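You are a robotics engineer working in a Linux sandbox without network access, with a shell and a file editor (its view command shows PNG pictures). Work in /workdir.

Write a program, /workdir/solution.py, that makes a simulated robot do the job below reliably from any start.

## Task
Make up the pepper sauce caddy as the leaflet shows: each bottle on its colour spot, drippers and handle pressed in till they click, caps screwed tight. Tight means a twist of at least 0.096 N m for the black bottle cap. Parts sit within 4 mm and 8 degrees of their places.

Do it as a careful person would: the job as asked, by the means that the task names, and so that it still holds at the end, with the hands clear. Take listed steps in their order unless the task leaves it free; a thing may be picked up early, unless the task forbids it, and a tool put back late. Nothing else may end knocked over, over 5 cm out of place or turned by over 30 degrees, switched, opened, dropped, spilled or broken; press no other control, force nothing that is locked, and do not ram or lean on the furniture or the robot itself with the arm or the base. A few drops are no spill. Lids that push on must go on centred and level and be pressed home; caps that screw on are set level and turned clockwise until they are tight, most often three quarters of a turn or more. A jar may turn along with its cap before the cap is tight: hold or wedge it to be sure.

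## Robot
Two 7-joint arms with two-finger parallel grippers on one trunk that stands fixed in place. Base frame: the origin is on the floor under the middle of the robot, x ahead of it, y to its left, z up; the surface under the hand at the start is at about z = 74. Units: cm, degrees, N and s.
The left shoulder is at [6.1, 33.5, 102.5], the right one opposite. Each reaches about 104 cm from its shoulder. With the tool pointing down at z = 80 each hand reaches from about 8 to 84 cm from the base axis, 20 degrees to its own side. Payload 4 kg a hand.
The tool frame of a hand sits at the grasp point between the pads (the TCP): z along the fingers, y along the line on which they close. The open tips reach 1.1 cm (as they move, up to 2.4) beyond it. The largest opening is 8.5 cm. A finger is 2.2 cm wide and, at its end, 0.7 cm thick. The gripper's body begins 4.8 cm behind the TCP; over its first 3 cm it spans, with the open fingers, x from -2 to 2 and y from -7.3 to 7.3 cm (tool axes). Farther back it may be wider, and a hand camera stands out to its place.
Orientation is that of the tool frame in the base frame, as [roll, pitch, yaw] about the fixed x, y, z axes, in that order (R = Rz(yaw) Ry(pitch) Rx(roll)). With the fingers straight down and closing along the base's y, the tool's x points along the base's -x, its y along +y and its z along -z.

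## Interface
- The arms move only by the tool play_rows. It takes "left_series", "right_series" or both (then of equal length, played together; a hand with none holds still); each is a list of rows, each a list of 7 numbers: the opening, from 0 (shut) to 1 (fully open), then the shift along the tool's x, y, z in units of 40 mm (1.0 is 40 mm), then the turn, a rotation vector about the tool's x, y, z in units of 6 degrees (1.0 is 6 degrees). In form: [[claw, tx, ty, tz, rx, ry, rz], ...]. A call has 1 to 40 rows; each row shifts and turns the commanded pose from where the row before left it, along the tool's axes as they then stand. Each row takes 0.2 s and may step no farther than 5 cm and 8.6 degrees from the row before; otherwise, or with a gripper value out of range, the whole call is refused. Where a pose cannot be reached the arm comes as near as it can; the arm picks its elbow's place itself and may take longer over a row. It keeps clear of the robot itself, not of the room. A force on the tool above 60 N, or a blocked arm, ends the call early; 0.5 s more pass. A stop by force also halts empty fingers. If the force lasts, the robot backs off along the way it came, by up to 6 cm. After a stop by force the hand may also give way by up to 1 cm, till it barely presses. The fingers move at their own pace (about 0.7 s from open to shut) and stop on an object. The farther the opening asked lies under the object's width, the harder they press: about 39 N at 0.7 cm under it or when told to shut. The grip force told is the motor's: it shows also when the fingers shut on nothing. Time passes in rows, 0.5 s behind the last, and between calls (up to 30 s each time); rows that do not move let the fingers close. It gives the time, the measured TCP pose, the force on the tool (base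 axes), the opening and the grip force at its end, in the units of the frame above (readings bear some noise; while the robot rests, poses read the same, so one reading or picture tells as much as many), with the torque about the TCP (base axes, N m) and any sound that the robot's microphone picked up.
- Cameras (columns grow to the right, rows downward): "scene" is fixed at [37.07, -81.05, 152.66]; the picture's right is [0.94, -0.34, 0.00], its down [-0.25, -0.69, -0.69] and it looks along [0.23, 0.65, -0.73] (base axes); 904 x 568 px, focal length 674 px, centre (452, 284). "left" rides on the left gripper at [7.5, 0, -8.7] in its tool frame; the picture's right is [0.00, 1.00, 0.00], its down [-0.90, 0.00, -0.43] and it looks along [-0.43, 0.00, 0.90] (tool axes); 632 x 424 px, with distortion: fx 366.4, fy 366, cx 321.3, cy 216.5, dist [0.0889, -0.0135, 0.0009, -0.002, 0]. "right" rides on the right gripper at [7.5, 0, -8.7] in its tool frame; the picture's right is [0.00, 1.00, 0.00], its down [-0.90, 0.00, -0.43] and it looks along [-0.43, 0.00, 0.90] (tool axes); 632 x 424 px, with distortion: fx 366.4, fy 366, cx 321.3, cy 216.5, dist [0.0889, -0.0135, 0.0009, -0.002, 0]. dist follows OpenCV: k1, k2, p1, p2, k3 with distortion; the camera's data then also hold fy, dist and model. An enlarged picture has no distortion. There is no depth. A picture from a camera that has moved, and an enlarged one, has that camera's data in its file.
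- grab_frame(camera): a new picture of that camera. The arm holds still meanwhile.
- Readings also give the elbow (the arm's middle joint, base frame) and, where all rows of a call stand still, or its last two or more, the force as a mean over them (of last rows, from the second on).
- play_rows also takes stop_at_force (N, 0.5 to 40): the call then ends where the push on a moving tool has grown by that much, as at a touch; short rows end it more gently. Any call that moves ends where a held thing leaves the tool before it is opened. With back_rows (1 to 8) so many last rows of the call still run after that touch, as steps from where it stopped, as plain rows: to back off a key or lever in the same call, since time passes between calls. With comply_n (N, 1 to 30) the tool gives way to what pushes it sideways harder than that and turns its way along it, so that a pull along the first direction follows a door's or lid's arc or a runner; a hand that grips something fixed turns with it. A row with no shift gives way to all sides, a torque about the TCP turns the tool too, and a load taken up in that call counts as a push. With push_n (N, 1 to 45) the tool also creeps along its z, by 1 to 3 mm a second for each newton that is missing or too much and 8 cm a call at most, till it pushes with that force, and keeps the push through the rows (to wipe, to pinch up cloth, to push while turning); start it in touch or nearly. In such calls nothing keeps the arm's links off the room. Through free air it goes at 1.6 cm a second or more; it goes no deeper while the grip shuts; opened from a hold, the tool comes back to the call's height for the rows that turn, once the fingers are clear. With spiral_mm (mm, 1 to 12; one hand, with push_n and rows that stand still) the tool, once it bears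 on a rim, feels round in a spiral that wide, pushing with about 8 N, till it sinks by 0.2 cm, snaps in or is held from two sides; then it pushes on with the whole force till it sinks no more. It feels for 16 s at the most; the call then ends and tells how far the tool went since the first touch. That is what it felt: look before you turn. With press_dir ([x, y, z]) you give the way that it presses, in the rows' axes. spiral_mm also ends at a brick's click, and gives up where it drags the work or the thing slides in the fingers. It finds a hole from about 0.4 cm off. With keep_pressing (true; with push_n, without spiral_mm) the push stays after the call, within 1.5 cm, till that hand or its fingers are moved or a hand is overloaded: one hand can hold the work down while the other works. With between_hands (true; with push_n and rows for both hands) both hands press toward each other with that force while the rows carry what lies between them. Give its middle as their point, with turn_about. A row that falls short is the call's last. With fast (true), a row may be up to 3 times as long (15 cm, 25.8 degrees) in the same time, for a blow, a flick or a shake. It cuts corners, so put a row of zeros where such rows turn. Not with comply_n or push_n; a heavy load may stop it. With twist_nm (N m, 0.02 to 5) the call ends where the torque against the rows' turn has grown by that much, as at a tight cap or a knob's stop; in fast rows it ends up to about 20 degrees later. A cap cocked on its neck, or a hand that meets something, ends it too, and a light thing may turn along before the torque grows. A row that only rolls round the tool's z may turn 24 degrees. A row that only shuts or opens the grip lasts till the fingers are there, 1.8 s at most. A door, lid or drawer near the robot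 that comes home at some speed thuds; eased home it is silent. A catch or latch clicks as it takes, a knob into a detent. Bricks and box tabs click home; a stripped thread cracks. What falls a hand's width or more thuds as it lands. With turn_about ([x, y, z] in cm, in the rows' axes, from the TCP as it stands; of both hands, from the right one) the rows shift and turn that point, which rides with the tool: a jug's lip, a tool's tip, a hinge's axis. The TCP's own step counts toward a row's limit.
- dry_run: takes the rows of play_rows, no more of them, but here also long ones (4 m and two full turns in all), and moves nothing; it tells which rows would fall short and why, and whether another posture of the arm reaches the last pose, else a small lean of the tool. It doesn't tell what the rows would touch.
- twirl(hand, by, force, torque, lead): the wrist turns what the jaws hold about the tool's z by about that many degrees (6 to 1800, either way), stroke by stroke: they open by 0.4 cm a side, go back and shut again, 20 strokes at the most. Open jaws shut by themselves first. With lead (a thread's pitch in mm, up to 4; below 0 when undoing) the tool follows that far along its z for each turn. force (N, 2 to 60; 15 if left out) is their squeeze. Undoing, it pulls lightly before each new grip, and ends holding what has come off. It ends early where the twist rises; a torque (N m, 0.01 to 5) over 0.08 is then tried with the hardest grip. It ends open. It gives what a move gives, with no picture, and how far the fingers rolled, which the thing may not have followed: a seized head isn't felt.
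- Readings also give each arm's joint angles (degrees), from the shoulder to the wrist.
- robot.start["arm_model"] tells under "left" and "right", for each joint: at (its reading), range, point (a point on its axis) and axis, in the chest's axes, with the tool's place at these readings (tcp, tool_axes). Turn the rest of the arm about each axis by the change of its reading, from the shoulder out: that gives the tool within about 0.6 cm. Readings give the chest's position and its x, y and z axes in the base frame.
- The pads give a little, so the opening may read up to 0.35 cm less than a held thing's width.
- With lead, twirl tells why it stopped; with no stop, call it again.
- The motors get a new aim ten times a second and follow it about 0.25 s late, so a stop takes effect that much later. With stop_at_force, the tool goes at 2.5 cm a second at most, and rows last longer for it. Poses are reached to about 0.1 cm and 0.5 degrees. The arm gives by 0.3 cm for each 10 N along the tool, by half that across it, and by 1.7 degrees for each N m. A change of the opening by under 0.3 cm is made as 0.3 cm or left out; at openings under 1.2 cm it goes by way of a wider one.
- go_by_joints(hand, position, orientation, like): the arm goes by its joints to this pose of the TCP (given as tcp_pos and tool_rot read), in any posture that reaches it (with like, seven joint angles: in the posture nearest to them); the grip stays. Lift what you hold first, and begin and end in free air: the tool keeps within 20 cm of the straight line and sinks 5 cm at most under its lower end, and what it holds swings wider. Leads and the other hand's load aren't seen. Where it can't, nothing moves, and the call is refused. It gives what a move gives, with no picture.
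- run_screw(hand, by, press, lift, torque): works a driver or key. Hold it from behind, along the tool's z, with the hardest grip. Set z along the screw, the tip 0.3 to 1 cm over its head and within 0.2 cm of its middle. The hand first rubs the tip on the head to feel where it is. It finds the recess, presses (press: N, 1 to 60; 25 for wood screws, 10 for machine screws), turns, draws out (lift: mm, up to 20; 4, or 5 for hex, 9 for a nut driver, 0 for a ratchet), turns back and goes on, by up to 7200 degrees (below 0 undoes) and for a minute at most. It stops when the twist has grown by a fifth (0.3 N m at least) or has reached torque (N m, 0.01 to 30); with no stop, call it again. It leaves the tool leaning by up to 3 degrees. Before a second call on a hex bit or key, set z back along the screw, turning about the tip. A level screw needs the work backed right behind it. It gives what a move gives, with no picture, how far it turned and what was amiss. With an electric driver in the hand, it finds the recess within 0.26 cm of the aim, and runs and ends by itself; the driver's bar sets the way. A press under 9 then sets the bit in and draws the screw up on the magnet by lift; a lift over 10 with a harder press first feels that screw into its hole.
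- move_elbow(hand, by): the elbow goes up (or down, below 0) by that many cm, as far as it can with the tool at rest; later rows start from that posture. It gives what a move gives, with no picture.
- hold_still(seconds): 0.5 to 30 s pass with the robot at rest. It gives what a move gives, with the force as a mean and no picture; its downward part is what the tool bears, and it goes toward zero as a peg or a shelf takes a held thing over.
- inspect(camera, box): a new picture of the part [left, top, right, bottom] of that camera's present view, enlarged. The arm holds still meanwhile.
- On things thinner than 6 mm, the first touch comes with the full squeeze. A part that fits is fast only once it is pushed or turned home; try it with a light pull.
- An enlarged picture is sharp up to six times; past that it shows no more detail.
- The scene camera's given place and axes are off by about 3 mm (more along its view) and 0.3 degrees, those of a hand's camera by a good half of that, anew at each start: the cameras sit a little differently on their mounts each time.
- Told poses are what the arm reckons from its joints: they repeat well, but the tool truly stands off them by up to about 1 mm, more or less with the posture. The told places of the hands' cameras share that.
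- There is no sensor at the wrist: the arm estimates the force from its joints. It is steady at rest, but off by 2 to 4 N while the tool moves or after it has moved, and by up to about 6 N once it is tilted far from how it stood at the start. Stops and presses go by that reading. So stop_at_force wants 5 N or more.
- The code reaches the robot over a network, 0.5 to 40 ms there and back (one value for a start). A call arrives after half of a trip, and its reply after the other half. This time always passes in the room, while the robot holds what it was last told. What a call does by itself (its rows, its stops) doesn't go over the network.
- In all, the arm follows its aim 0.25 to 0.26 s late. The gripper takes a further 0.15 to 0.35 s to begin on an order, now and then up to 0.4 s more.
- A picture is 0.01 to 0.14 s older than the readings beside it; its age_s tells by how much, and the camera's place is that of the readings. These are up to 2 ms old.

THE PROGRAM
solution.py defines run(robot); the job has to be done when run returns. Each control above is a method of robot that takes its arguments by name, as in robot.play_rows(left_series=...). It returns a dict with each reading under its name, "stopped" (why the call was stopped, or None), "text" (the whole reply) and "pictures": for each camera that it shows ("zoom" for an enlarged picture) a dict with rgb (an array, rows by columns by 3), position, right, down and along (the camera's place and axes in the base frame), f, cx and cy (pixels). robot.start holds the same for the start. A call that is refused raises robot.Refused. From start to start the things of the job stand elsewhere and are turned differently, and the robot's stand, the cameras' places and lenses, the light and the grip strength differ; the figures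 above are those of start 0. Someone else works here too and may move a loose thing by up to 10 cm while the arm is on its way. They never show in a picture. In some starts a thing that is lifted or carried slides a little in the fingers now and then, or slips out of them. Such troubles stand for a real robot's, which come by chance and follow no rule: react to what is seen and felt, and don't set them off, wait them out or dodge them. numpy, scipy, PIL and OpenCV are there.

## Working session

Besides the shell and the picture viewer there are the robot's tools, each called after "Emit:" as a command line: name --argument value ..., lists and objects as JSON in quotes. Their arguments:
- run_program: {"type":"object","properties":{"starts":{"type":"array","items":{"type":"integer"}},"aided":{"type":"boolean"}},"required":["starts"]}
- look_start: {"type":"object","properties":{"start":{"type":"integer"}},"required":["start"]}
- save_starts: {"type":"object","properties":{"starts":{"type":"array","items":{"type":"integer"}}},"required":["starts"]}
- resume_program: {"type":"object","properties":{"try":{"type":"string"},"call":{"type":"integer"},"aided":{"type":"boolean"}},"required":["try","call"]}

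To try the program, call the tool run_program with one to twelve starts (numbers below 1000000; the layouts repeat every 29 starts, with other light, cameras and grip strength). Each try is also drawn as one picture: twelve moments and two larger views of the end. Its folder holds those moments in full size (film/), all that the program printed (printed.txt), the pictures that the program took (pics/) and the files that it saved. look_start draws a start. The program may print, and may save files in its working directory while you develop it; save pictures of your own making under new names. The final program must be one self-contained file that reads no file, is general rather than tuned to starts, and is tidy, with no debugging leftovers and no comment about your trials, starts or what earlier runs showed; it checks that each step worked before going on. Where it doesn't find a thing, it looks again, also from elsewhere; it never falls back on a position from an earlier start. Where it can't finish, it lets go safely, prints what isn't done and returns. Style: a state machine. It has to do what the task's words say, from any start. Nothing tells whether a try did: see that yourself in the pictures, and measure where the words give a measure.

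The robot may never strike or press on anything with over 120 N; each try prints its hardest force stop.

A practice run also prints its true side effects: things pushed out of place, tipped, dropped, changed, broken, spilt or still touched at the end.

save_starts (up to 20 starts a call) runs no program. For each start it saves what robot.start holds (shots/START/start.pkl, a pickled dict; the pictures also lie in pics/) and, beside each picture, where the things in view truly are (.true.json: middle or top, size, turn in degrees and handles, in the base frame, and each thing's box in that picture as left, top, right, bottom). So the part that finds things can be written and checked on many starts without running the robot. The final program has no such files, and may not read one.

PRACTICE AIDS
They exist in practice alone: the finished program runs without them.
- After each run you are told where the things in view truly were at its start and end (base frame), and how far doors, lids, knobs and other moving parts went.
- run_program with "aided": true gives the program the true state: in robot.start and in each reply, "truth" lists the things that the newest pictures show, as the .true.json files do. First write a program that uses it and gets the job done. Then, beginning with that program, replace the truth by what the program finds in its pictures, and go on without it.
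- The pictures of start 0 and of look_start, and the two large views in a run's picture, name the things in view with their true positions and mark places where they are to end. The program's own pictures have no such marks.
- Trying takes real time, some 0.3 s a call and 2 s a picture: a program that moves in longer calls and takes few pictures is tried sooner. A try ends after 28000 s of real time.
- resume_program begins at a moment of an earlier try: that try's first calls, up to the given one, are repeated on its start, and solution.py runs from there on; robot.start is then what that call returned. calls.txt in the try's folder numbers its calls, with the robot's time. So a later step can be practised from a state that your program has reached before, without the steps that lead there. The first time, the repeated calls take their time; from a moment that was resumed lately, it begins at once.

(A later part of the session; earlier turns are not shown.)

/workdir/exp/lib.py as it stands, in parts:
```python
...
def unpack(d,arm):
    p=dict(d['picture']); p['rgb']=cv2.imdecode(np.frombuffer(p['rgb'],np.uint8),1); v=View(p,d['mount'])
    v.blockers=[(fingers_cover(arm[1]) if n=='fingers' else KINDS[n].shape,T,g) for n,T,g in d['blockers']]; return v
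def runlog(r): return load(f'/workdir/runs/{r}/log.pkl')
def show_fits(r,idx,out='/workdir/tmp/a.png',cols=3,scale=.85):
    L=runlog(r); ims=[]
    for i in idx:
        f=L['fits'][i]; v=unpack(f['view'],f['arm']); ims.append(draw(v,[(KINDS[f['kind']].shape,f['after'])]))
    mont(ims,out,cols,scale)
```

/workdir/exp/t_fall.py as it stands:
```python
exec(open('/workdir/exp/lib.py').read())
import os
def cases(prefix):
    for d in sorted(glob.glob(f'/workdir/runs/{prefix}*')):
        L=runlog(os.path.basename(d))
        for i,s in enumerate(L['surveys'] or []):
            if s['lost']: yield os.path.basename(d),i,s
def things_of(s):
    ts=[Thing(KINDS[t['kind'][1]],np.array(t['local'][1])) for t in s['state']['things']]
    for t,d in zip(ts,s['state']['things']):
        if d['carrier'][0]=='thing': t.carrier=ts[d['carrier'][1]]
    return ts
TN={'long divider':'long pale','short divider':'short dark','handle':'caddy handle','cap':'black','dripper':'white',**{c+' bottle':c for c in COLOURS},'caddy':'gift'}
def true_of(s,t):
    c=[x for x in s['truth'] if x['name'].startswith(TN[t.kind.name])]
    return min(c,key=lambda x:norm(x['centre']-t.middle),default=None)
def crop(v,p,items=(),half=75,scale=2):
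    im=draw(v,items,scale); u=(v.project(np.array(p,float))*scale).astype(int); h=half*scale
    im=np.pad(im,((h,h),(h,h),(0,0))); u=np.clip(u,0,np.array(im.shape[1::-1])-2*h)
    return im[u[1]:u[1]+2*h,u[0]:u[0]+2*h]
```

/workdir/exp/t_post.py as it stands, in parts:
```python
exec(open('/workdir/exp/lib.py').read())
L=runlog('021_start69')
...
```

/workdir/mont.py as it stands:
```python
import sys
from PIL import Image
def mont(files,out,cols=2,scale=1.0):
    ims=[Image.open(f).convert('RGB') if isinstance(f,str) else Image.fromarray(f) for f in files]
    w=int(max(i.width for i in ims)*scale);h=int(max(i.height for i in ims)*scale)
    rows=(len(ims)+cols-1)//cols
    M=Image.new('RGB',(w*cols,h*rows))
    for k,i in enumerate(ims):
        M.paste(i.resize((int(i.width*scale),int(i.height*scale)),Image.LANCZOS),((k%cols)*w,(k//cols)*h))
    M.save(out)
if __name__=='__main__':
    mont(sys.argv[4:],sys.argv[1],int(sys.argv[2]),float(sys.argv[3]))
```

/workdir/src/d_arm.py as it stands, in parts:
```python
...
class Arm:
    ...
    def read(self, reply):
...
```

```bash
cd /workdir && sed -i 's/| stopped in row \([0-9]*\) .*got |/| row \1 |/' runs/022_start*/log.txt; for s in 67 69; do echo "== $s"; grep -v "locate" runs/022_start$s/log.txt | cut -c1-200 | sed -n 8,75p; done
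```

```text
== 67
[47 89s]    #2 see caddy sup 0.89 [-0.04 -0.02  0.02  0.22  0.04  0.18] true gift cadd d[ 0.01 -0.16 -0.02] yaw-0 tilt0
[47 89s] plan == long divider: left lean 0 at [63.13 12.03]
[50 94s]    #3 see long divider sup 0.88 [ 0.04  0.16 -0.   -0.36 -0.   -0.07] true long pale d[ 0.02 -0.09  0.  ] yaw-0 tilt0
[54 100s] take w 0.8 g 43.5 F [-1.1  0.4 -2.8]
[56 102s] FORCED DROP 1 at [63.2  12.09 82.67]
[56 102s] TROUBLE the long divider was dropped
[70 129s] search found long divider at [61.88 10.83 75.48] up [-0.   -0.82 -0.57] true long pale d[ 0.02 -0.03  0.12] tilt125
[70 129s] plan == long divider: left lean 55 at [63.32 11.93]
[74 167s]      play_rows {'stop_at_force': 6} off [ 0.02 -0.01  1.74] F [-0.6 -2.1  2.8] T [ 0.3  -0.12  0.24] w 0.0 | row 14 | 
[75 173s]      play_rows {'push_n': 8.0, 'keep_pressing': True} off [ 0.21  0.05 -1.6 ] F [0.2 2.8 8. ] T [ 0.1  -0.07 -0.08] w 0.0 | None | 
[89 201s] search found long divider at [59.77  5.75 74.27] up [ 0.   -1.   -0.01] true long pale d[ 0.03 -0.05  0.13] tilt90
[89 201s] plan == long divider: left lean 89 at [61.54  7.06]
[97 253s]      play_rows {'stop_at_force': 6} off [-0.06 -0.03  2.54] F [ 0.4 -1.1  0.4] T [ 0.18 -0.02  0.2 ] w 0.0 | row 10 | 
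[98 257s]      play_rows {'push_n': 8.0, 'keep_pressing': True} off [ 0.19  0.33 -0.03] F [1.3 0.7 6.4] T [ 0.31 -0.2   0.11] w 0.0 | None | 
[112 281s] search found long divider at [57.03  3.16 74.3 ] up [ 0.01 -1.    0.04] true long pale d[-0.03 -0.16  0.1 ] tilt90
[112 281s] plan == long divider: left lean 88 at [58.79  4.48]
[116 319s]      play_rows {'stop_at_force': 6} off [ 0.06 -0.1   2.41] F [-1.  -0.5  1.4] T [-0.02 -0.28  0.12] w 0.0 | row 10 | 
[117 323s]      play_rows {'push_n': 8.0, 'keep_pressing': True} off [ 0.1  -0.04 -0.01] F [-2.6 -4.1  7.8] T [ 0.08 -0.17  0.21] w 0.0 | None | 
[146 379s] search found long divider at [58.72  6.69 74.15] up [ 0.01 -1.    0.  ] true long pale d[0.08 0.11 0.25] tilt90
[146 379s] plan == long divider: left lean 90 at [60.45  8.05]
[152 422s]      play_rows {'stop_at_force': 6} off [-0.02 -0.01  2.62] F [ 0.3 -0.8  0.9] T [ 0.13 -0.02  0.16] w 0.0 | row 10 | 
[153 426s]      play_rows {'push_n': 8.0, 'keep_pressing': True} off [0.08 0.25 0.01] F [-0.9  0.8  8.5] T [ 0.2  -0.23  0.05] w 0.0 | None | 
[168 450s] search found long divider at [57.1   3.22 74.29] up [ 0.   -1.   -0.01] true long pale d[ 0.1  -0.02  0.11] tilt90
[168 450s] plan == long divider: left lean 89 at [58.83  4.57]
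[173 494s]      play_rows {'stop_at_force': 6} off [-0.   -0.04  2.49] F [-0.6 -1.   1.1] T [ 0.2  -0.14  0.13] w 0.0 | row 12 | 
[174 498s]      play_rows {'push_n': 8.0, 'keep_pressing': True} off [0.15 0.02 0.02] F [-1.8 -3.9  6.8] T [ 0.18 -0.17  0.1 ] w 0.0 | None | 
[188 523s] search found long divider at [58.88  6.99 74.28] up [ 0.   -1.   -0.01] true long pale d[-0.08 -0.19  0.12] tilt90
[188 523s] plan == long divider: left lean 89 at [60.64  8.3 ]
[193 562s]      play_rows {'stop_at_force': 6} off [-0.02  0.02  2.51] F [ 0.5 -1.   2.1] T [ 0.13 -0.01  0.18] w 0.0 | row 11 | 
[194 566s]      play_rows {'push_n': 8.0, 'keep_pressing': True} off [0.11 0.29 0.01] F [ 0.9 -0.3  8. ] T [0.27 0.05 0.15] w 0.0 | None | 
[209 588s] search found long divider at [57.19  3.28 74.29] up [-0.   -1.   -0.03] true long pale d[ 0.01 -0.08  0.11] tilt90
[209 588s] plan == long divider: left lean 88 at [58.96  4.59]
[214 630s]      play_rows {'stop_at_force': 6} off [-0.17  0.02  2.46] F [ 0.  -0.5  0.9] T [ 0.06 -0.08  0.09] w 0.0 | row 12 | 
[215 634s]      play_rows {'push_n': 8.0, 'keep_pressing': True} off [0.27 0.04 0.01] F [-0.3 -2.9  8.7] T [ 0.14 -0.09  0.1 ] w 0.0 | None | 
[245 688s] search found long divider at [58.82  6.87 74.39] up [-0.01 -1.    0.  ] true long pale d[0.08 0.03 0.01] tilt90
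[245 688s] plan == set down: right lean 29 at [60.6   8.16] -> [55.1   4.91 79.9 ] up [-1. -0.  0.] lean 60
[252 731s]    #4 see long divider sup 0.86 [ 0.15  0.03  0.01  0.22 -0.31 -1.19] true long pale d[-1.61 -1.38 -0.36] yaw-0 tilt90
[257 740s] take w 4.41 g 34.3 F [ 1.  -1.5  0. ]
[260 745s]    #5 load long divider sup 0.88 [-0.09  0.03 -0.15 -0.99 -0.17  0.  ] true long pale d[-1.07 -1.92 -5.99] yaw-14 tilt91
[263 751s]      play_rows {'stop_at_force': 9} off [-0.05  0.06  0.93] F [ 0.5 -1.2  0.9] T [0.16 0.   0.13] w 4.41 | row 19 | 
[263 751s] set_down left [ 0.02  0.03 -0.08  0.02  0.05  0.07] misses 0
[266 754s]    #6 see long divider sup 0.89 [ 0.04 -0.01  0.03 -0.17 -0.01 -0.16] true long pale d[-1.08 -1.88 -5.86] yaw1 tilt90
[266 754s] plan == set down: left lean 45 at [55.1   4.91] -> [ 60. -24.  74.] up [0. 0. 1.] lean 45
[273 777s]    #7 see long divider sup 0.83 [ 0.12  0.02 -0.02  0.65 -0.06 -0.15] true long pale d[-1.13 -1.91 -5.78] yaw-16 tilt90
[278 786s] take w 0.8 g 43.8 F [ 1.2 -1.8  0.2]
[281 790s]    #8 load long divider sup 0.85 [-0.03 -0.07  0.   -0.16  0.15  0.09] true long pale d[-0.    0.04  0.12] yaw0 tilt0
[286 799s]      play_rows {'stop_at_force': 9} off [ 0.15 -0.01  1.08] F [-2.8 -2.7  1.7] T [ 0.38 -0.34  0.51] w 0.8 | row 22 | 
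[286 799s] set_down left [ 0.04  0.02 -0.03 -0.11 -0.45  0.15] misses 0
[289 802s]    #9 see long divider sup 0.92 [  0.05  -0.02   4.35 179.91   0.21   0.76] true long pale d[ 0.02 -0.05 -4.35] yaw-0 tilt0
[289 802s] TROUBLE the long divider does not sit in its place
[295 807s]     dry_run left hand would fall short: row 20 (row 20: the arm would meet the other arm; short by 1.0 cm and 4.0 degrees; no clear posture reaches the last pose from here; it does with the
[296 812s]      play_rows {} off [ 0.61  0.76 -0.12] F [ 0.7 -0.9 -0.6] T [ 0.21 -0.14  0.22] w 8.48 | None | left hand out of reach, approached as far as the arm can: row 20 (row 20: the arm would me
[297 812s]      play_rows {} off [ 0.62  0.76 -0.08] F [ 0.7 -1.  -0.4] T [ 0.24 -0.12  0.18] w 8.48 | None | left hand out of reach, approached as far as the arm can: row 1 (row 1: the arm would meet
[298 813s]      play_rows {} off [ 0.62  0.76 -0.09] F [ 0.9 -1.2 -0.4] T [ 0.28 -0.1   0.21] w 8.48 | None | left hand out of reach, approached as far as the arm can: row 1 (row 1: the arm would meet
[298 813s] TROUBLE the left arm fell short by 1.0 cm and 4 degrees
[315 844s] search found long divider at [ 59.98 -23.93  76.09] up [ 0.  0. -1.] true long pale d[ 0.02 -0.17  0.11] tilt0
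[315 844s] plan == set down: left lean 45 at [ 59.98 -23.94] -> [ 60.  -24.8  79.9] up [1. 0. 0.] lean 45
[318 866s]    #10 see long divider sup 0.92 [-0.06  0.02 -0.04 -0.3  -0.69 -0.01] true long pale d[ 0.01 -0.1  -4.33] yaw-0 tilt0
[322 873s] take w 0.8 g 44.0 F [-1.4 -0.9 -2. ]
[325 880s]    #11 load long divider sup 0.94 [ 0.12 -0.    0.02  0.26 -0.15 -0.13] true long pale d[ 0.01 -2.17 -5.83] yaw40 tilt90
[327 886s]      play_rows {'stop_at_force': 9} off [ 0.01 -0.08  0.86] F [-4.  -0.2  1.4] T [ 0.08 -0.23  0.86] w 0.8 | row 23 | 
[327 886s] set_down left [-0.12 -0.01  0.08 -0.07  0.15  0.15] misses 0
[330 889s]    #12 see long divider sup 0.83 [-0.05 -0.    0.05 -0.57 -0.27 -0.01] true long pale d[-0.   -2.25 -5.85] yaw-12 tilt90
[330 889s] plan == set down: right lean 45 at [ 60.  -24.8] -> [ 51. -18.  74.] up [0. 0. 1.] lean 45
[337 908s]    #13 see long divider sup 0.83 [   0.04    0.1     4.37 -179.98    0.02    1.94] true long pale d[ 0.1   2.07 -5.94] yaw-9 tilt90
[337 908s] TROUBLE no clear grip on the long divider
[340 917s] finish 
[340 917s] END real 1474 left 9
== 69
[52 97s] search found long divider at [62.68 25.66 76.6 ] up [0. 0. 1.] true long pale d[ 0.02 -0.06 -0.  ] tilt0
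[52 97s] plan == long divider: left lean 0 at [62.68 25.66]
[56 122s]    #1 see long divider sup 0.87 [-0.04  0.06  0.02 -0.12 -0.    0.05] true long pale d[-0.05 -0.09 -0.02] yaw-0 tilt0
[60 129s] take w 0.8 g 32.3 F [ 0.6  2.7 -0.6]
[63 134s]    #2 load long divider sup 0.69 [ 0.32 -0.1   0.23 -0.06 -1.41  0.33] true long pale d[-0.31 -0.   -0.28] yaw0 tilt0
[64 134s]    #3 see caddy sup 0.83 [-0.   -0.16  0.03 -0.    0.    0.06] true gift cadd d[ 0.08 -0.06 -0.03] yaw1 tilt0
[72 141s]    #4 load long divider sup 0.71 [-0.6  -0.   -0.   -0.01 -8.41 -0.07] true long pale d[ 0.   -0.08 -0.72] yaw1 tilt6
[72 141s] enter left [-0.25  0.06  3.99 -0.11  8.02 -0.01] misses 0
[74 143s]    #5 load long divider sup 0.74 [-0.39 -0.    0.02  0.02 -0.56 -0.05] true long pale d[ 0.43 -0.2  -0.69] yaw1 tilt6
[74 143s] TROUBLE the long divider has swung in the fingers
[78 149s]    #6 load long divider sup 0.86 [ 0.08  0.1   0.05  0.08  0.76 -0.09] true long pale d[ 0.01 -0.03 -0.4 ] yaw-0 tilt3
[81 155s]      play_rows {'stop_at_force': 9} off [ 0.04 -0.02  1.01] F [-1.2  0.5  2.9] T [ 0.05 -0.09 -0.11] w 0.8 | row 17 | 
[81 155s] set_down left [ 0.    0.01  0.05  0.1   0.41 -0.39] misses 0
[84 158s]    #7 see long divider sup 0.93 [   0.04    0.03    4.4  -179.99    0.43    0.18] true long pale d[-0.    0.05 -4.4 ] yaw0 tilt0
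[84 158s] TROUBLE the long divider does not sit in its place
[97 178s] search found long divider at [35.92 -0.07 76.23] up [-0. -0. -1.] true long pale d[ 0.08  0.07 -0.03] tilt0
[97 178s] plan == set down: left lean 45 at [35.91 -0.08] -> [ 51.  -24.8  79.9] up [1. 0. 0.] lean 45
[100 203s]    #8 see long divider sup 0.89 [-0.1  -0.04  0.08 -0.28  0.17  0.05] true long pale d[ 0.01  0.01 -4.36] yaw0 tilt0
[104 211s] take w 0.8 g 33.2 F [-0.5  3.8  1.2]
[107 216s]    #9 load long divider sup 0.88 [-0.28  0.   -0.02 -0.11 -0.06  0.  ] true long pale d[-0.02 -2.26 -5.67] yaw-36 tilt90
[113 225s]      play_rows {'stop_at_force': 9} off [0.11 0.01 0.69] F [-1.2 -0.3  1.3] T [ 0.14  0.07 -0.11] w 0.8 | row 23 | 
[113 225s] set_down left [-0.23 -0.01 -0.01 -0.18 -0.16 -0.08] misses 0
[116 228s]    #10 see long divider sup 0.88 [-0.33 -0.01  0.08 -0.18 -0.12  0.07] true long pale d[-0.01 -2.22 -5.57] yaw24 tilt90
[116 228s] plan == set down: right lean 45 at [ 51.  -24.8] -> [ 51. -45.  74.] up [0. 0. 1.] lean 45
[123 249s]    #11 see long divider sup 0.81 [ 0.05  0.12  0.08 -0.12 -0.56 -0.11] true long pale d[ 0.12 -2.22 -5.95] yaw-19 tilt90
[127 256s] take w 0.8 g 32.7 F [ 0.6  0.1 -2.2]
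[130 261s]    #12 load long divider sup 0.90 [ 0.01 -0.08  0.03 -0.11 -0.1  -0.09] true long pale d[ 0.09  0.07 -0.18] yaw-0 tilt180
[134 268s]      play_rows {'stop_at_force': 9} off [-0.04 -0.02  1.14] F [-0.7  0.3  1.5] T [0.34 0.19 0.3 ] w 0.8 | row 17 | 
[134 268s] set_down left [-0.   -0.01  0.16  0.27  0.1   0.16] misses 0
[137 270s]    #13 see long divider sup 0.86 [ -0.06   0.05   4.49 179.96   0.36   0.03] true long pale d[ 0.15  0.16 -4.49] yaw-0 tilt180
[137 270s] TROUBLE the long divider does not sit in its place
[150 295s] search found long divider at [ 50.95 -44.85  76.41] up [-0.   -0.01 -1.  ] true long pale d[ 0.15 -0.05 -0.21] tilt180
[150 295s] plan == set down: right lean 45 at [ 50.93 -44.86] -> [ 51.  -42.8  79.9] up [1. 0. 0.] lean 45
[153 319s]    #14 see long divider sup 0.88 [-0.08 -0.06  0.08 -0.62  0.34 -0.11] true long pale d[ 0.11 -0.13 -4.53] yaw-0 tilt180
[157 327s] take w 0.8 g 32.7 F [ 1.3 -0.3 -1. ]
[160 332s]    #15 load long divider sup 0.89 [ 0.08  0.07 -0.05 -0.01 -0.29  0.06] true long pale d[ 0.05 -2.27 -5.93] yaw5 tilt90
[162 337s]      play_rows {'stop_at_force': 9} off [0.05 0.05 1.07] F [-1.1 -0.4  2.2] T [0.32 0.19 0.33] w 0.8 | row 19 | 
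[162 337s] set_down left [-0.01 -0.07 -0.05 -0.21  0.01  0.18] misses 0
[165 340s]    #16 see long divider sup 0.88 [ 0.01 -0.05 -0.08 -0.26  0.47  0.02] true long pale d[ 0.05 -2.38 -5.91] yaw-10 tilt90
[165 340s] plan == set down: right lean 60 at [ 51.  -42.8] -> [ 51. -33.  74.] up [0. 0. 1.] lean 30
[168 345s]    #17 see long divider sup 0.87 [   0.1    -0.03    3.98 -179.3     0.26   -0.96] true long pale d[ 0.07  1.68 -6.  ] yaw-24 tilt90
[168 345s] plan == set down: right lean 59 at [ 51.03 -46.78] -> [ 51. -33.  74.] up [0. 0. 1.] lean 30
[171 354s]    #18 see long divider sup 0.85 [   0.      0.04    3.87 -179.54    0.51   -0.57] true long pale d[ 0.07 -2.19 -6.05] yaw24 tilt90
[171 354s] plan == set down: right lean 45 at [ 51.03 -42.91] -> [60.  9. 74.] up [0. 0. 1.] lean 45
[174 363s]    #19 see long divider sup 0.90 [-0.06 -0.02 -0.22 -1.25  0.28 -0.28] true long pale d[ 0.05 -2.4  -5.99] yaw-21 tilt90
[179 372s] take w 0.8 g 32.9 F [ 1.4  0.1 -1.2]
[183 379s]    #20 load long divider sup 0.87 [-0.2  -0.01 -0.01  0.03 -0.3   0.05] true long pale d[ 0.14 -0.03 -0.02] yaw-0 tilt1
[185 385s]      play_rows {'stop_at_force': 9} off [0.02 0.01 0.82] F [-0.9 -0.8  0.2] T [ 0.28 -0.03  0.25] w 0.8 | row 22 | 
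[185 385s] set_down left [-0.03 -0.   -0.08 -0.12  0.2  -0.25] misses 0
[188 388s]    #21 see long divider sup 0.91 [ -0.02   0.04   4.32 179.91  -0.54  -0.7 ] true long pale d[ 0.1  -0.06 -4.32] yaw0 tilt0
[188 388s] TROUBLE the long divider does not sit in its place
[218 445s] search found long divider at [60.1   8.81 75.91] up [-0.01 -0.   -1.  ] true long pale d[-0.    0.09  0.29] tilt0
[218 445s] plan == set down: right lean 45 at [60.11  8.8 ] -> [57.   6.8 79.9] up [-1. -0.  0.] lean 45
[223 485s]    #22 see long divider sup 0.92 [-0.26 -0.09 -0.1  -0.34  0.8  -0.06] true long pale d[ 0.17 -0.11 -4.22] yaw0 tilt0
[228 493s] take w 0.8 g 32.8 F [ 0.2 -0.2 -0.9]
[231 498s]    #23 load long divider sup 0.95 [-1.48  0.07  1.45 -0.32  0.43  0.17] true long pale d[ 0.15  1.61 -5.97] yaw-19 tilt93
[234 504s]      play_rows {'stop_at_force': 9} off [ 0.13 -0.1   1.01] F [0.8 0.  0.6] T [-0.04  0.04 -0.02] w 0.8 | row 19 | 
[234 504s] set_down left [-0.07 -0.06 -0.01  0.04 -0.07  0.21] misses 0
[237 507s]    #24 see long divider sup 0.86 [-0.1   0.    0.03  0.03  0.19  0.15] true long pale d[ 0.1   1.97 -6.  ] yaw39 tilt90
[237 507s] plan == set down: left lean 45 at [57.   6.8] -> [ 60. -18.  74.] up [0. 0. 1.] lean 45
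[242 519s]    #25 see long divider sup 0.77 [ 0.04  0.02 -0.22  0.51 -0.9  -0.05] true long pale d[ 0.12  2.22 -5.86] yaw3 tilt90
[247 527s] take w 0.8 g 32.7 F [ 1.2 -0.4  1.2]
[251 534s]    #26 load long divider sup 0.79 [-0.21 -0.08  0.05 -0.06 -0.46  0.01] true long pale d[ 0.11 -0.05  0.13] yaw-0 tilt179
[254 541s]      play_rows {'stop_at_force': 9} off [0.06 0.01 0.82] F [-2.6  2.   5. ] T [-0.22 -0.02 -0.26] w 0.8 | row 22 | 
[254 541s] set_down left [ 0.1  -0.03 -0.23 -0.1  -0.44  0.27] misses 0
[257 543s]    #27 see long divider sup 0.90 [   0.12   -0.03    4.14 -179.69   -0.59   -0.88] 
[257 543s] TROUBLE the long divider does not sit in its place
[274 571s] search found long divider at [ 60.18 -17.95  76.33] up [ 0. -0. -1.] 
```

```bash
cd /workdir && for s in 71 91 95; do echo "== $s"; grep -v "locate\|dry_run\|push_n\|stop_at_force" runs/022_start$s/log.txt | cut -c1-190 | sed -n 3,44p; done; echo == 87;  grep "TROUBLE\|FORCED\|plan\|search found" runs/022_start87/log.txt | cut -c1-190
```

```text
== 71
[27 44s] plan == long divider: left lean 0 at [60.07 36.41]
[30 63s]    #0 see long divider sup 0.74 [-0.1   0.01 -0.    1.05  0.   -0.01] true long pale d[-0.22 -0.2   0.  ] yaw-0 tilt0
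[34 69s] take w 0.8 g 39.4 F [-0.8  1.8 -3.1]
[37 74s]    #1 load long divider sup 0.80 [-0.1  -0.1  -0.14  0.28  0.07  0.1 ] true long pale d[-0.22 -0.   -0.11] yaw0 tilt1
[38 74s]    #2 see caddy sup 0.86 [-0.09 -0.05  0.   -0.    0.    0.02] true gift cadd d[-0.27  0.04 -0.  ] yaw0 tilt0
[45 82s]    #3 load long divider sup 0.82 [-0.02 -0.03  0.01  0.12 -0.6   0.01] true long pale d[-0.2   0.03 -0.05] yaw0 tilt1
[45 82s] enter left [-0.01 -0.03  3.65 -0.1  -0.23  0.1 ] misses 0
[46 86s] lower left [-0.03 -0.   -0.02 -0.1  -0.63 -0.  ] misses 0
[49 89s]    #4 see long divider sup 0.86 [-0.07  0.    0.09 -0.18 -0.6   0.09] true long pale d[-0.21 -0.01 -0.09] yaw0 tilt0
[49 89s] plan == short divider: left lean 10 at [64.19 34.6 ]
[52 94s]    #5 see short divider sup 0.79 [-0.1   0.05 -0.05  0.14 -0.    0.02] true short dar d[-0.18 -0.17  0.05] yaw-0 tilt0
[56 103s] take w 0.8 g 39.8 F [-1.1  0.  -3. ]
[58 106s] FORCED DROP 2 at [63.34 32.07 83.05]
[58 106s] TROUBLE the short divider was dropped
[72 136s] search found short divider at [59.59 32.13 75.79] up [ 0.01 -0.88  0.48] true short dar d[ 0.01 -0.13  0.11] tilt57
[72 136s] plan == short divider: left lean 62 at [61.37 31.38]
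[92 204s] search found short divider at [22.14 22.54 74.73] up [-0.    0.82 -0.57] true brown sau d[22.26 21.56  4.87] tilt0
[92 204s] plan == short divider: left lean 56 at [20.34 22.54]
[103 252s] TROUBLE the right arm fell short by 2.5 cm and 3 degrees
[119 273s] search found short divider at [23.68 17.58 75.69] up [ 0.    0.02 -1.  ] true gift cadd d[ 27.72 -10.98   0.91] tilt0
[119 273s] plan == set down: left lean 45 at [23.64 17.57] -> [ 51.   -21.8   79.34] up [-1. -0.  0.] lean 45
[127 306s]    #6 see short divider sup 0.64 [-0.19 -0.16  0.02 -1.25  0.36 -0.29] true long pale d[ 27.92 -10.88  -3.07] yaw33 tilt0
[130 312s] TROUBLE the fingers closed to 0.0 cm on the short divider
[164 381s] search found short divider at [24.02 47.65 75.96] up [ 0.    0.15 -0.99] true brown sau d[20.38 -3.55  3.64] tilt0
[164 381s] plan == set down: left lean 46 at [24.34 47.65] -> [54.   47.2  79.34] up [-1. -0.  0.] lean 45
[167 411s]    #7 see short divider sup 0.65 [-0.49  0.25  0.06  2.81  1.02  0.11] true brown sau d[20.31 -4.05 -4.12] yaw-15 tilt0
[170 417s] TROUBLE the fingers closed to 0.0 cm on the short divider
[184 437s] search found short divider at [25.07 23.22 78.88] up [ 0.97 -0.25  0.03] true brown sau d[19.33 20.88  0.72] tilt0
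[184 437s] plan == set down: right lean 15 at [25.06 21.02] -> [37.1   1.09 79.34] up [1. 0. 0.] lean 0
[190 466s]    #8 see short divider sup 0.69 [-0.03 -0.15  0.02 -0.27 -0.22 -0.8 ] true long pale d[ 26.49 -14.54  -4.03] yaw39 tilt0
[193 471s] TROUBLE the fingers closed to 0.0 cm on the short divider
[209 490s] search found short divider at [23.8  17.14 75.78] up [-0.   -0.01 -1.  ] true gift cadd d[ 27.6  -10.54   0.82] tilt0
[209 490s] plan == set down: left lean 30 at [23.82 17.14] -> [40.91 -4.9  79.34] up [-1. -0.  0.] lean 60
[216 522s]    #9 see short divider sup 0.58 [ 0.18 -0.1  -0.01 -1.09 -0.15 -0.1 ] true long pale d[ 27.67 -10.82  -3.18] yaw33 tilt0
[219 528s] TROUBLE the fingers closed to 0.0 cm on the short divider
[233 545s] search found short divider at [23.63 21.99 75.7 ] up [ 0.02  0.05 -1.  ] true brown sau d[20.77 22.11  3.9 ] tilt0
[233 545s] plan == set down: left lean 46 at [23.51 21.95] -> [ 51.   -21.8   79.34] up [-1. -0.  0.] lean 45
[236 566s]    #10 see short divider sup 0.65 [ 0.13 -0.33 -0.02 -1.81 -0.14 -0.79] true brown sau d[21.22 22.02 -3.9 ] yaw-15 tilt0
[239 571s] TROUBLE the fingers closed to 0.0 cm on the short divider
[270 635s] search found short divider at [24.16 25.73 75.08] up [-0.01 -0.37 -0.93] true brown sau d[20.24 18.37  4.52] tilt0
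[270 635s] TROUBLE no clear grip on the short divider
[272 660s] finish 
== 91
[29 60s]    #0 see long divider sup 0.81 [-0.12  0.07 -0.02 -0.68  0.   -0.11] true long pale d[-0.02  0.01  0.02] yaw0 tilt0
[35 68s] take w 0.81 g 32.9 F [0.  0.2 0.9]
[36 70s] FORCED DROP 0 at [73.16 31.26 77.35]
[36 70s] TROUBLE the long divider was dropped
[50 96s] search found long divider at [71.23 31.48 75.57] up [ 0.01  0.83 -0.56] true long pale d[0.07 0.22 0.03] tilt125
[50 96s] plan == long divider: left lean 56 at [72.99 31.03]
[69 155s] search found long divider at [66.08 31.79 74.25] up [-0.   -1.    0.01] true long pale d[0.02 0.11 0.15] tilt90
[69 155s] plan == long divider: left lean 89 at [68.2  31.22]
[88 216s] search found long divider at [62.22 31.77 74.27] up [-0.01 -1.   -0.  ] true long pale d[-0.02  0.13  0.13] tilt90
[88 216s] plan == long divider: left lean 90 at [64.34 31.21]
[126 328s] search found long divider at [58.23 31.8  74.37] up [-0.01 -1.   -0.03] true long pale d[0.07 0.1  0.03] tilt90
[126 328s] plan == set down: left lean 30 at [60.37 31.26] -> [56.2 18.  79.9] up [-1. -0.  0.] lean 60
[129 363s]    #1 see long divider sup 0.87 [ 0.07  0.12 -0.09  1.78  0.06 -0.48] true long pale d[-2.17  0.6  -0.31] yaw0 tilt90
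[134 372s] take w 4.4 g 25.7 F [-0.7  1.   1.1]
[137 377s]    #2 load long divider sup 0.81 [0.09 0.08 0.03 0.07 0.03 0.  ] true long pale d[-2.24  0.04 -5.94] yaw-15 tilt90
[140 383s] set_down left [ 0.05 -0.12 -0.06 -0.13  0.02  0.17] misses 0
[143 385s]    #3 see long divider sup 0.83 [ 0.05 -0.05 -0.05  0.08 -0.03 -0.12] true long pale d[-2.25  0.15 -5.85] yaw-6 tilt90
[143 385s] plan == set down: right lean 45 at [56.2 18. ] -> [60. 27. 74.] up [0. 0. 1.] lean 45
[150 405s]    #4 see long divider sup 0.82 [ 0.12 -0.13 -0.02 -0.21  0.08  0.1 ] true long pale d[-2.22  0.07 -5.78] yaw-31 tilt90
[154 413s] take w 0.81 g 33.1 F [1.4 1.  0. ]
[157 418s]    #5 load long divider sup 0.83 [ 0.13  0.18  0.01 -0.13  0.85 -0.02] true long pale d[-0.11 -0.21  0.07] yaw0 tilt0
[160 425s] set_down left [ 0.06 -0.03 -0.08 -0.11 -0.15  0.13] misses 0
[163 428s]    #6 see long divider sup 0.89 [ -0.06   0.02   4.4  179.81   0.2    1.09] true long pale d[-0.18 -0.04 -4.4 ] yaw-0 tilt0
[163 428s] TROUBLE the long divider does not sit in its place
[179 453s] search found long divider at [60.04 26.64 76.47] up [-0.01  0.   -1.  ] true long pale d[-0.24  0.26 -0.27] tilt0
[179 453s] plan == set down: left lean 44 at [60.05 26.62] -> [63.  30.8 79.9] up [-1. -0.  0.] lean 45
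[182 478s]    #7 see long divider sup 0.86 [0.25 0.18 0.25 0.19 2.1  0.27] true long pale d[-0.07  0.53 -4.42] yaw-0 tilt0
[186 485s] take w 0.81 g 32.5 F [0.8 1.8 2.4]
[189 490s]    #8 load long divider sup 0.93 [ 0.09  0.08 -0.71  0.14 -0.76  0.1 ] true long pale d[-0.03  2.55 -5.96] yaw8 tilt92
[192 496s] set_down left [-0.03 -0.06 -0.01 -0.06  0.06  0.1 ] misses 0
[195 498s]    #9 see long divider sup 0.85 [ 0.26 -0.1   0.47 -0.5   0.76  0.24] true long pale d[ 0.    2.23 -5.64] yaw17 tilt90
[195 498s] plan == set down: left lean 45 at [63.  30.8] -> [63. 39. 74.] up [0. 0. 1.] lean 45
[198 504s]    #10 see long divider sup 0.91 [   0.01   -0.14    4.61 -179.86   -0.04   -0.84] true long pale d[-0.04 -1.91 -5.89] yaw-3 tilt90
[198 504s] plan == set down: left lean 46 at [63.14 35.41] -> [60. 39. 74.] up [0. 0. 1.] lean 45
[201 509s]    #11 see long divider sup 0.83 [ 0.1  -0.02 -0.27 -0.25 -0.62  0.08] true long pale d[-0.02 -2.18 -5.78] yaw-34 tilt90
[205 517s] take w 0.81 g 33.2 F [1.6 0.3 0.2]
[208 521s]    #12 load long divider sup 0.94 [ 0.04  0.08  0.16  0.08 -0.16  0.08] true long pale d[ 0.01  0.28 -0.03] yaw0 tilt0
[214 530s] set_down left [-0.08  0.01  0.02 -0.21 -0.06 -0.32] misses 0
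[217 532s]    #13 see long divider sup 0.86 [ 0.06  0.01 -0.08  0.03 -0.39  0.04] true long pale d[-0.01  0.36  0.08] yaw-0 tilt0
[217 532s] plan == long divider: left lean 0 at [60. 39.]
[220 540s]    #14 see long divider sup 0.92 [  -0.2    -0.18    4.36 -180.     -0.08   -0.  ] true long pale d[ 0.18  0.1  -4.36] yaw-0 tilt0
[220 540s] plan == set down: left lean 45 at [59.82 39.2 ] -> [63.  38.2 79.9] up [1. 0. 0.] lean 45
== 95
[31 64s]    #0 see caddy sup 0.80 [ 0.87  1.41  0.01 -0.    0.   -0.96] true gift cadd d[-1.28 -0.47 -0.01] yaw-1 tilt0
[34 70s] TROUBLE the fingers closed to 0.3 cm on the caddy
[49 100s] search found caddy at [60.39 -6.34 76.6 ] up [0. 0. 1.] true gift cadd d[-0.09  0.04  0.  ] tilt0
[49 100s] plan == caddy brought nearer: right lean 0 at [60.39 -6.34] -> [36.  8. 74.] up [0. 0. 1.] lean 0
[52 106s]    #1 see caddy sup 0.88 [ 0.11  0.04  0.08 -0.    0.   -0.03] true gift cadd d[ 0.02 -0.01 -0.08] yaw0 tilt0
[56 112s] take w 1.0 g 25.6 F [-0.8  0.8 -2.8]
[59 117s]    #2 load caddy sup 0.83 [-0.01 -0.13 -0.06 -0.52  0.1  -0.06] true gift cadd d[ 0.04 -0.17 -0.21] yaw-0 tilt1
[65 125s] set_down left [-0.02 -0.    0.09 -0.12 -0.1   0.06] misses 0
[68 128s]    #3 see caddy sup 0.90 [ 0.06 -0.04  0.03  0.   -0.09  0.08] true gift cadd d[-0.07 -0.23 -0.03] yaw-0 tilt0
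[68 128s] plan == long divider: left lean 0 at [66.89 22.04]
[73 144s]    #4 see long divider sup 0.90 [ 0.02  0.33 -0.07 -0.29 -0.    0.13] true long pale d[-0.11  0.05  0.07] yaw-0 tilt0
[77 151s] take w 0.81 g 36.2 F [0.1 0.3 0.8]
[79 153s]      play_rows {} off [ 0.06 -0.03  0.01] F [-0.1 -0.7 -1. ] T [ 0.06 -0.05  0.08] w 1.51 | None | heard: thud
[79 153s] FORCED DROP 2 at [67.3  22.02 87.71]
[79 153s] TROUBLE the long divider was dropped
[93 176s] search found long divider at [65.37 22.29 75.05] up [-0.   -0.84 -0.54] true long pale d[-0.17  0.01  0.55] tilt124
[93 176s] plan == long divider: left lean 57 at [67.22 22.44]
[112 235s] search found long divider at [60.24 22.28 73.97] up [-0.01 -1.   -0.  ] true long pale d[-0.14 -0.08  0.43] tilt90
[112 235s] plan == long divider: left lean 90 at [62.43 22.46]
[131 297s] search found long divider at [57.74 24.8  73.99] up [-0.01 -1.    0.01] true long pale d[-0.14  0.1   0.41] tilt90
[131 297s] plan == long divider: left lean 89 at [59.93 24.98]
[168 405s] search found long divider at [56.57 21.47 74.08] up [-0.01 -1.   -0.03] true long pale d[-0.27  0.03  0.32] tilt90
[168 405s] plan == long divider: left lean 88 at [58.77 21.62]
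[187 476s] search found long divider at [58.09 25.04 73.99] up [-0.   -1.    0.01] true long pale d[-0.09  0.06  0.41] tilt90
[187 476s] plan == long divider: left lean 90 at [60.29 25.23]
[206 546s] search found long divider at [56.75 21.44 73.97] up [-0.   -1.    0.01] true long pale d[-0.15  0.06  0.43] tilt90
[206 546s] plan == long divider: left lean 90 at [58.94 21.61]
[225 613s] search found long divider at [56.75 25.42 73.94] up [ 0. -1. -0.] true long pale d[-0.05 -0.02  0.46] tilt90
[225 613s] plan == long divider: left lean 90 at [58.94 25.62]
[263 719s] search found long divider at [56.89 21.25 74.14] up [-0.   -1.    0.01] true long pale d[-0.09  0.05  0.26] tilt90
[263 719s] plan == long divider: left lean 89 at [59.08 21.43]
[282 790s] search found long divider at [56.94 25.37 73.91] up [-0. -1. -0.] true long pale d[-0.14 -0.07  0.49] tilt90
[282 790s] plan == long divider: left lean 90 at [59.13 25.57]
[301 856s] search found long divider at [56.92 21.33 73.9 ] up [ 0. -1. -0.] true long pale d[-0.12  0.07  0.5 ] tilt90
[301 856s] plan == long divider: left lean 90 at [59.12 21.51]
[320 918s] search found long divider at [57.12 25.3  74.03] up [-0.01 -1.   -0.01] true long pale d[-0.22 -0.    0.37] tilt90
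[320 918s] plan == long divider: left lean 89 at [59.31 25.52]
[357 1029s] search found long divider at [57.09 21.22 74.06] up [ 0.   -1.    0.01] true long pale d[-0.19  0.08  0.34] tilt90
[357 1029s] plan == long divider: left lean 90 at [59.28 21.4 ]
[376 1100s] search found long divider at [57.26 25.14 73.99] up [-0. -1. -0.] true long pale d[-0.16  0.06  0.41] tilt90
[376 1100s] plan == long divider: left lean 90 at [59.45 25.36]
[395 1172s] search found long divider at [57.34 21.3  73.94] up [-0. -1. -0.] true long pale d[-0.14 -0.    0.46] tilt90
== 87
[26 40s] plan == caddy brought nearer: left lean 0 at [ 51.18 -21.49] -> [ 42. -10.  74.] up [0. 0. 1.] lean 0
[43 82s] plan == long divider: left lean 0 at [73.22 18.  ]
[53 96s] FORCED DROP 3 at [71.09 15.76 86.23]
[53 96s] TROUBLE the long divider was dropped
[67 119s] search found long divider at [73.21 18.1  76.6 ] up [0. 0. 1.] true long pale d[ 0.09  0.   -0.  ] tilt0
[67 119s] plan == long divider: left lean 10 at [73.21 18.1 ]
[87 166s] plan == short divider: left lean 0 at [77.71 18.31]
[112 202s] plan == brown bottle: left lean 12 at [63.65 -2.26]
[130 228s] plan == green bottle: left lean 0 at [58.18 16.9 ]
[152 260s] plan == dripper of the brown bottle: right lean 0 at [ 65.69 -20.28]
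[163 284s] FORCED DROP 2 at [ 65.62 -20.38  88.96]
[163 284s] TROUBLE the dripper was dropped
[177 312s] search found dripper at [ 65.95 -20.61  75.79] up [-0.08  0.05 -1.  ] true white dri d[-0.05  0.11 -0.79] tilt0
[177 312s] plan == dripper of the brown bottle: right lean 0 at [ 59.4  -35.75]
[213 364s] plan == dripper of the green bottle: right lean 10 at [ 76.78 -21.17]
[223 379s] FORCED DROP 3 at [ 76.8  -21.44  88.9 ]
[223 379s] TROUBLE the dripper was dropped
[237 405s] search found dripper at [ 80.44 -21.31  75.43] up [-0.01 -0.03 -1.  ] true white dri d[ 0.06  0.11 -0.43] tilt180
[237 405s] plan == dripper of the green bottle: right lean 10 at [ 79.12 -44.6 ]
[282 466s] plan == cap of the brown bottle: right lean 0 at [ 58.49 -41.03]
[326 597s] plan == cap of the green bottle: right lean 0 at [ 70.95 -12.32]
[335 614s] FORCED DROP 1 at [ 70.63 -12.43  85.94]
[335 614s] TROUBLE the cap was dropped
[349 640s] search found cap at [ 68.43 -11.05  75.91] up [ 0.91 -0.42 -0.  ] true black bot d[-0.03  0.15 -0.41] tilt90
[349 640s] plan == cap of the green bottle: right lean 0 at [ 59.15 -47.64]
[352 650s] TROUBLE the cap is not where it was
[365 682s] search found cap at [ 58.94 -47.24  75.92] up [-0.01  0.01 -1.  ] true black bot d[-0.14  0.04 -0.32] tilt0
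[365 682s] plan == cap of the green bottle: right lean 0 at [ 74.18 -26.79]
[378 704s] TROUBLE the caddy is not where it was
[391 724s] search found caddy at [ 43.41 -13.03  76.6 ] up [0. 0. 1.] true gift cadd d[-0.11  0.23  0.  ] tilt0
[416 814s] plan == handle: left lean 20 at [82.2  18.63]
[427 833s] FORCED DROP 2 at [80.38 19.03 87.84]
[427 833s] TROUBLE the handle was dropped
[441 861s] search found handle at [105.86  37.49  77.27] up [ 0.   -0.93 -0.37] true caddy han d[ -5.66 -12.69  -2.57] tilt88
[441 861s] plan == handle: left lean 88 at [108.75  44.13]
[441 861s] TROUBLE the handle lies out of reach
[451 890s] TROUBLE the handle is not where it was
```

```bash
cd /workdir && python3 - <<'E'
exec(open('/workdir/exp/lib.py').read())
L=runlog('022_start69'); ims=[]
for i in (7,8,13,14,21,10,17,18,19):
    f=L['fits'][i]; v=unpack(f['view'],f['arm']); im=v.rgb.astype(np.uint8).copy(); cv2.putText(im,str(i),(5,30),0,1,(255,0,0),2); ims.append(im)
mont(ims,'/workdir/tmp/a.png',3,.8)
E
```

```text
(no output)
```

View /workdir/tmp/a.png

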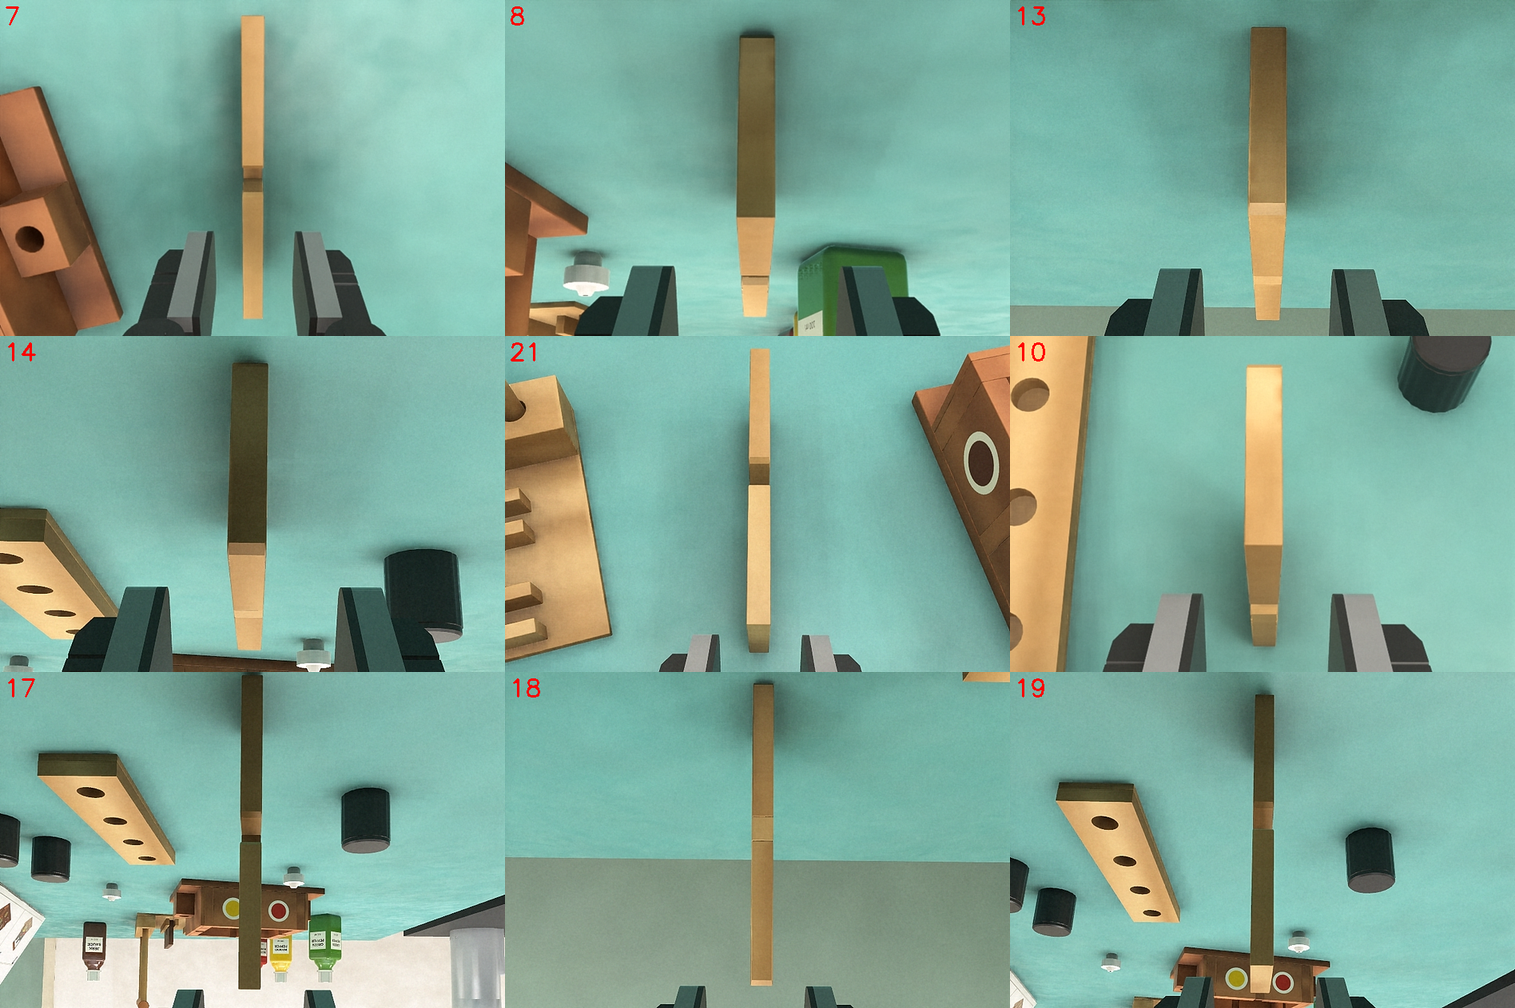

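```bash
cd /workdir && grep -n "cap" runs/022_start87/log.txt | sed -n 10,22p | cut -c1-170; grep -n "locate" runs/022_start87/log.txt | cut -c1-170; grep -n "locate" runs/022_start71/log.txt | head -3| cut -c1-170; python3 - <<'E'
exec(open('/workdir/exp/t_fall.py').read())
ims=[]
for pre,idx in (('022_start71',(1,2)),('022_start87',(1,4))):
  for n,(r,i,s) in enumerate(cases(pre)):
    if n not in idx: continue
    ts=things_of(s); t=ts[s['lost'][-1]]; tr=true_of(s,t); views=[unpack(*v) for v in s['views']]
    c=tr['centre'] if tr else (56.6,32.2,75.6)
    print(pre,n,t.kind.name,t.middle,tr and (tr['centre'],tr['tilt']),len(views))
    ims+=[crop(v,c,half=80 if n<3 and '71' in pre else 40,scale=2 if n<3 and '71' in pre else 4) for v in views[:4]]
mont(ims,'/workdir/tmp/a.png',4,.9)
E
```

```text
128:[329 604s]    #47 see cap sup 0.54 [-0.05 -0.08  0.27 -0.   -0.   -0.  ] true black bot d[ 0.1   0.09 -0.27] yaw-20 tilt0
131:[335 614s] TROUBLE the cap was dropped
133:[349 640s] search found cap at [ 68.43 -11.05  75.91] up [ 0.91 -0.42 -0.  ] true black bot d[-0.03  0.15 -0.41] tilt90
134:[349 640s] plan == cap of the green bottle: right lean 0 at [ 59.15 -47.64]
135:[352 650s]    #48 see cap sup 0.44 [-0.21  0.08  0.25  0.    0.   -0.  ] true black bot d[-0.13  0.37 -0.25] yaw-39 tilt0
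136:[352 650s] TROUBLE the cap is not where it was
138:[365 682s] search found cap at [ 58.94 -47.24  75.92] up [-0.01  0.01 -1.  ] true black bot d[-0.14  0.04 -0.32] tilt0
139:[365 682s] plan == cap of the green bottle: right lean 0 at [ 74.18 -26.79]
140:[368 692s]    #49 see cap sup 0.46 [ 0.12 -0.34  0.21  0.    0.   -0.  ] true black bot d[-0.1   0.33 -0.21] yaw0 tilt0
142:[376 704s]    #50 load cap sup 0.78 [ 0.15 -0.01 -0.36 -0.05  0.34 -0.  ] true black bot d[-0.13  0.15 -0.58] yaw0 tilt0
147:[394 729s]    #53 load cap sup 0.76 [-0.05  0.08 -0.44  0.01 -0.29  0.  ] true black bot d[-0.16  0.18 -0.64] yaw-0 tilt0
153:[406 802s] before caddy 135.0 bottle-caddy -4.0 cap-bottle -145.0
154:[413 812s] tighten caddy 125.0 bottle-caddy -1.0 cap-bottle -150.0 z 86.0 tz [-0.12, 0.1, 0.08, 0.2, 0.36, 0.16, -0.02]
14:[67 119s]     locate 0.25 0.05 0.03 0.06 0.04 0.03 0.02 0.02 0.02 0.02 0.02 0.02 0.00 0.01 0.01 0.00 0.01 0.06 0.07 0.01 0.01
56:[177 312s]     locate 0.24 0.30 0.30 0.29 0.29 0.30 0.29 0.30 0.29 0.29 0.24 0.30 0.30 0.30 0.30 0.30 0.30 0.30 0.32 0.30 0.30
85:[237 405s]     locate 0.25 0.26 0.25 0.26 0.26 0.25 0.25 0.26 0.26 0.25 0.24 0.25 0.25 0.24 0.26 0.26 0.26 0.26 0.34 0.26 0.26
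132:[349 640s]     locate 0.11 0.20 0.22 0.21 0.12 0.21 0.11 0.11 0.11 0.21 0.10 0.12 0.11 0.09 0.10 0.21 0.11 0.22 0.20 0.20 0.20
137:[365 682s]     locate 0.26 0.33 0.33 0.33 0.33 0.33 0.33 0.33 0.33 0.33 0.33 0.32 0.34 0.33 0.33 0.33 0.33 0.33 0.37 0.34 0.33
162:[441 861s]     locate 0.00 0.00 0.00 0.01 0.04 0.08 0.06 0.04 0.06 0.02 0.02 0.04 0.02 0.02 0.02 0.02 0.08 0.01 0.04 0.08 -0.00 0.06 0.08
166:[451 890s]     locate -0.00 0.00 -0.00 0.02 0.02 0.02 0.02 0.03 0.02 0.02 0.03 0.03 0.01 0.02 0.02 0.00 0.02 0.01 0.01 0.03 0.02 0.01 0.03
177:    self.relocate(lost, Lookout(views, known, "dark wood" if lost.kind is SHORT else "solid"))
17:[72 136s]     locate 0.00 0.06 0.01 0.01 0.01 0.01 0.03 0.06 0.04 0.01 0.01 0.01 0.01 0.05 0.04 0.04 0.01 0.06 0.03 0.05 0.06
22:[92 204s]     locate 0.00 0.07 0.09 0.08 0.05 0.05 0.04 0.07 0.06 0.04 0.07 0.06 0.07 0.05 0.08 0.06 0.05 0.09 0.11 0.10 0.09
29:[119 273s]     locate 0.00 0.07 0.06 0.08 0.06 0.04 0.07 0.07 0.08 0.05 0.08 0.04 0.03 0.06 0.05 0.03 0.03 0.10 0.10 0.08 0.07
022_start71 1 short divider [49.59 32.13 75.79] ([56.6, 32.2, 75.6], 125) 4
022_start71 2 short divider [22.14 22.54 74.73] ([56.6, 32.2, 75.6], 125) 4
022_start87 1 dripper [ 65.62 -20.37  89.96] ([65.9, -20.5, 75.0], 0) 4
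022_start87 4 cap [ 59.15 -47.64  75.52] ([58.8, -47.2, 75.6], 0) 4
```

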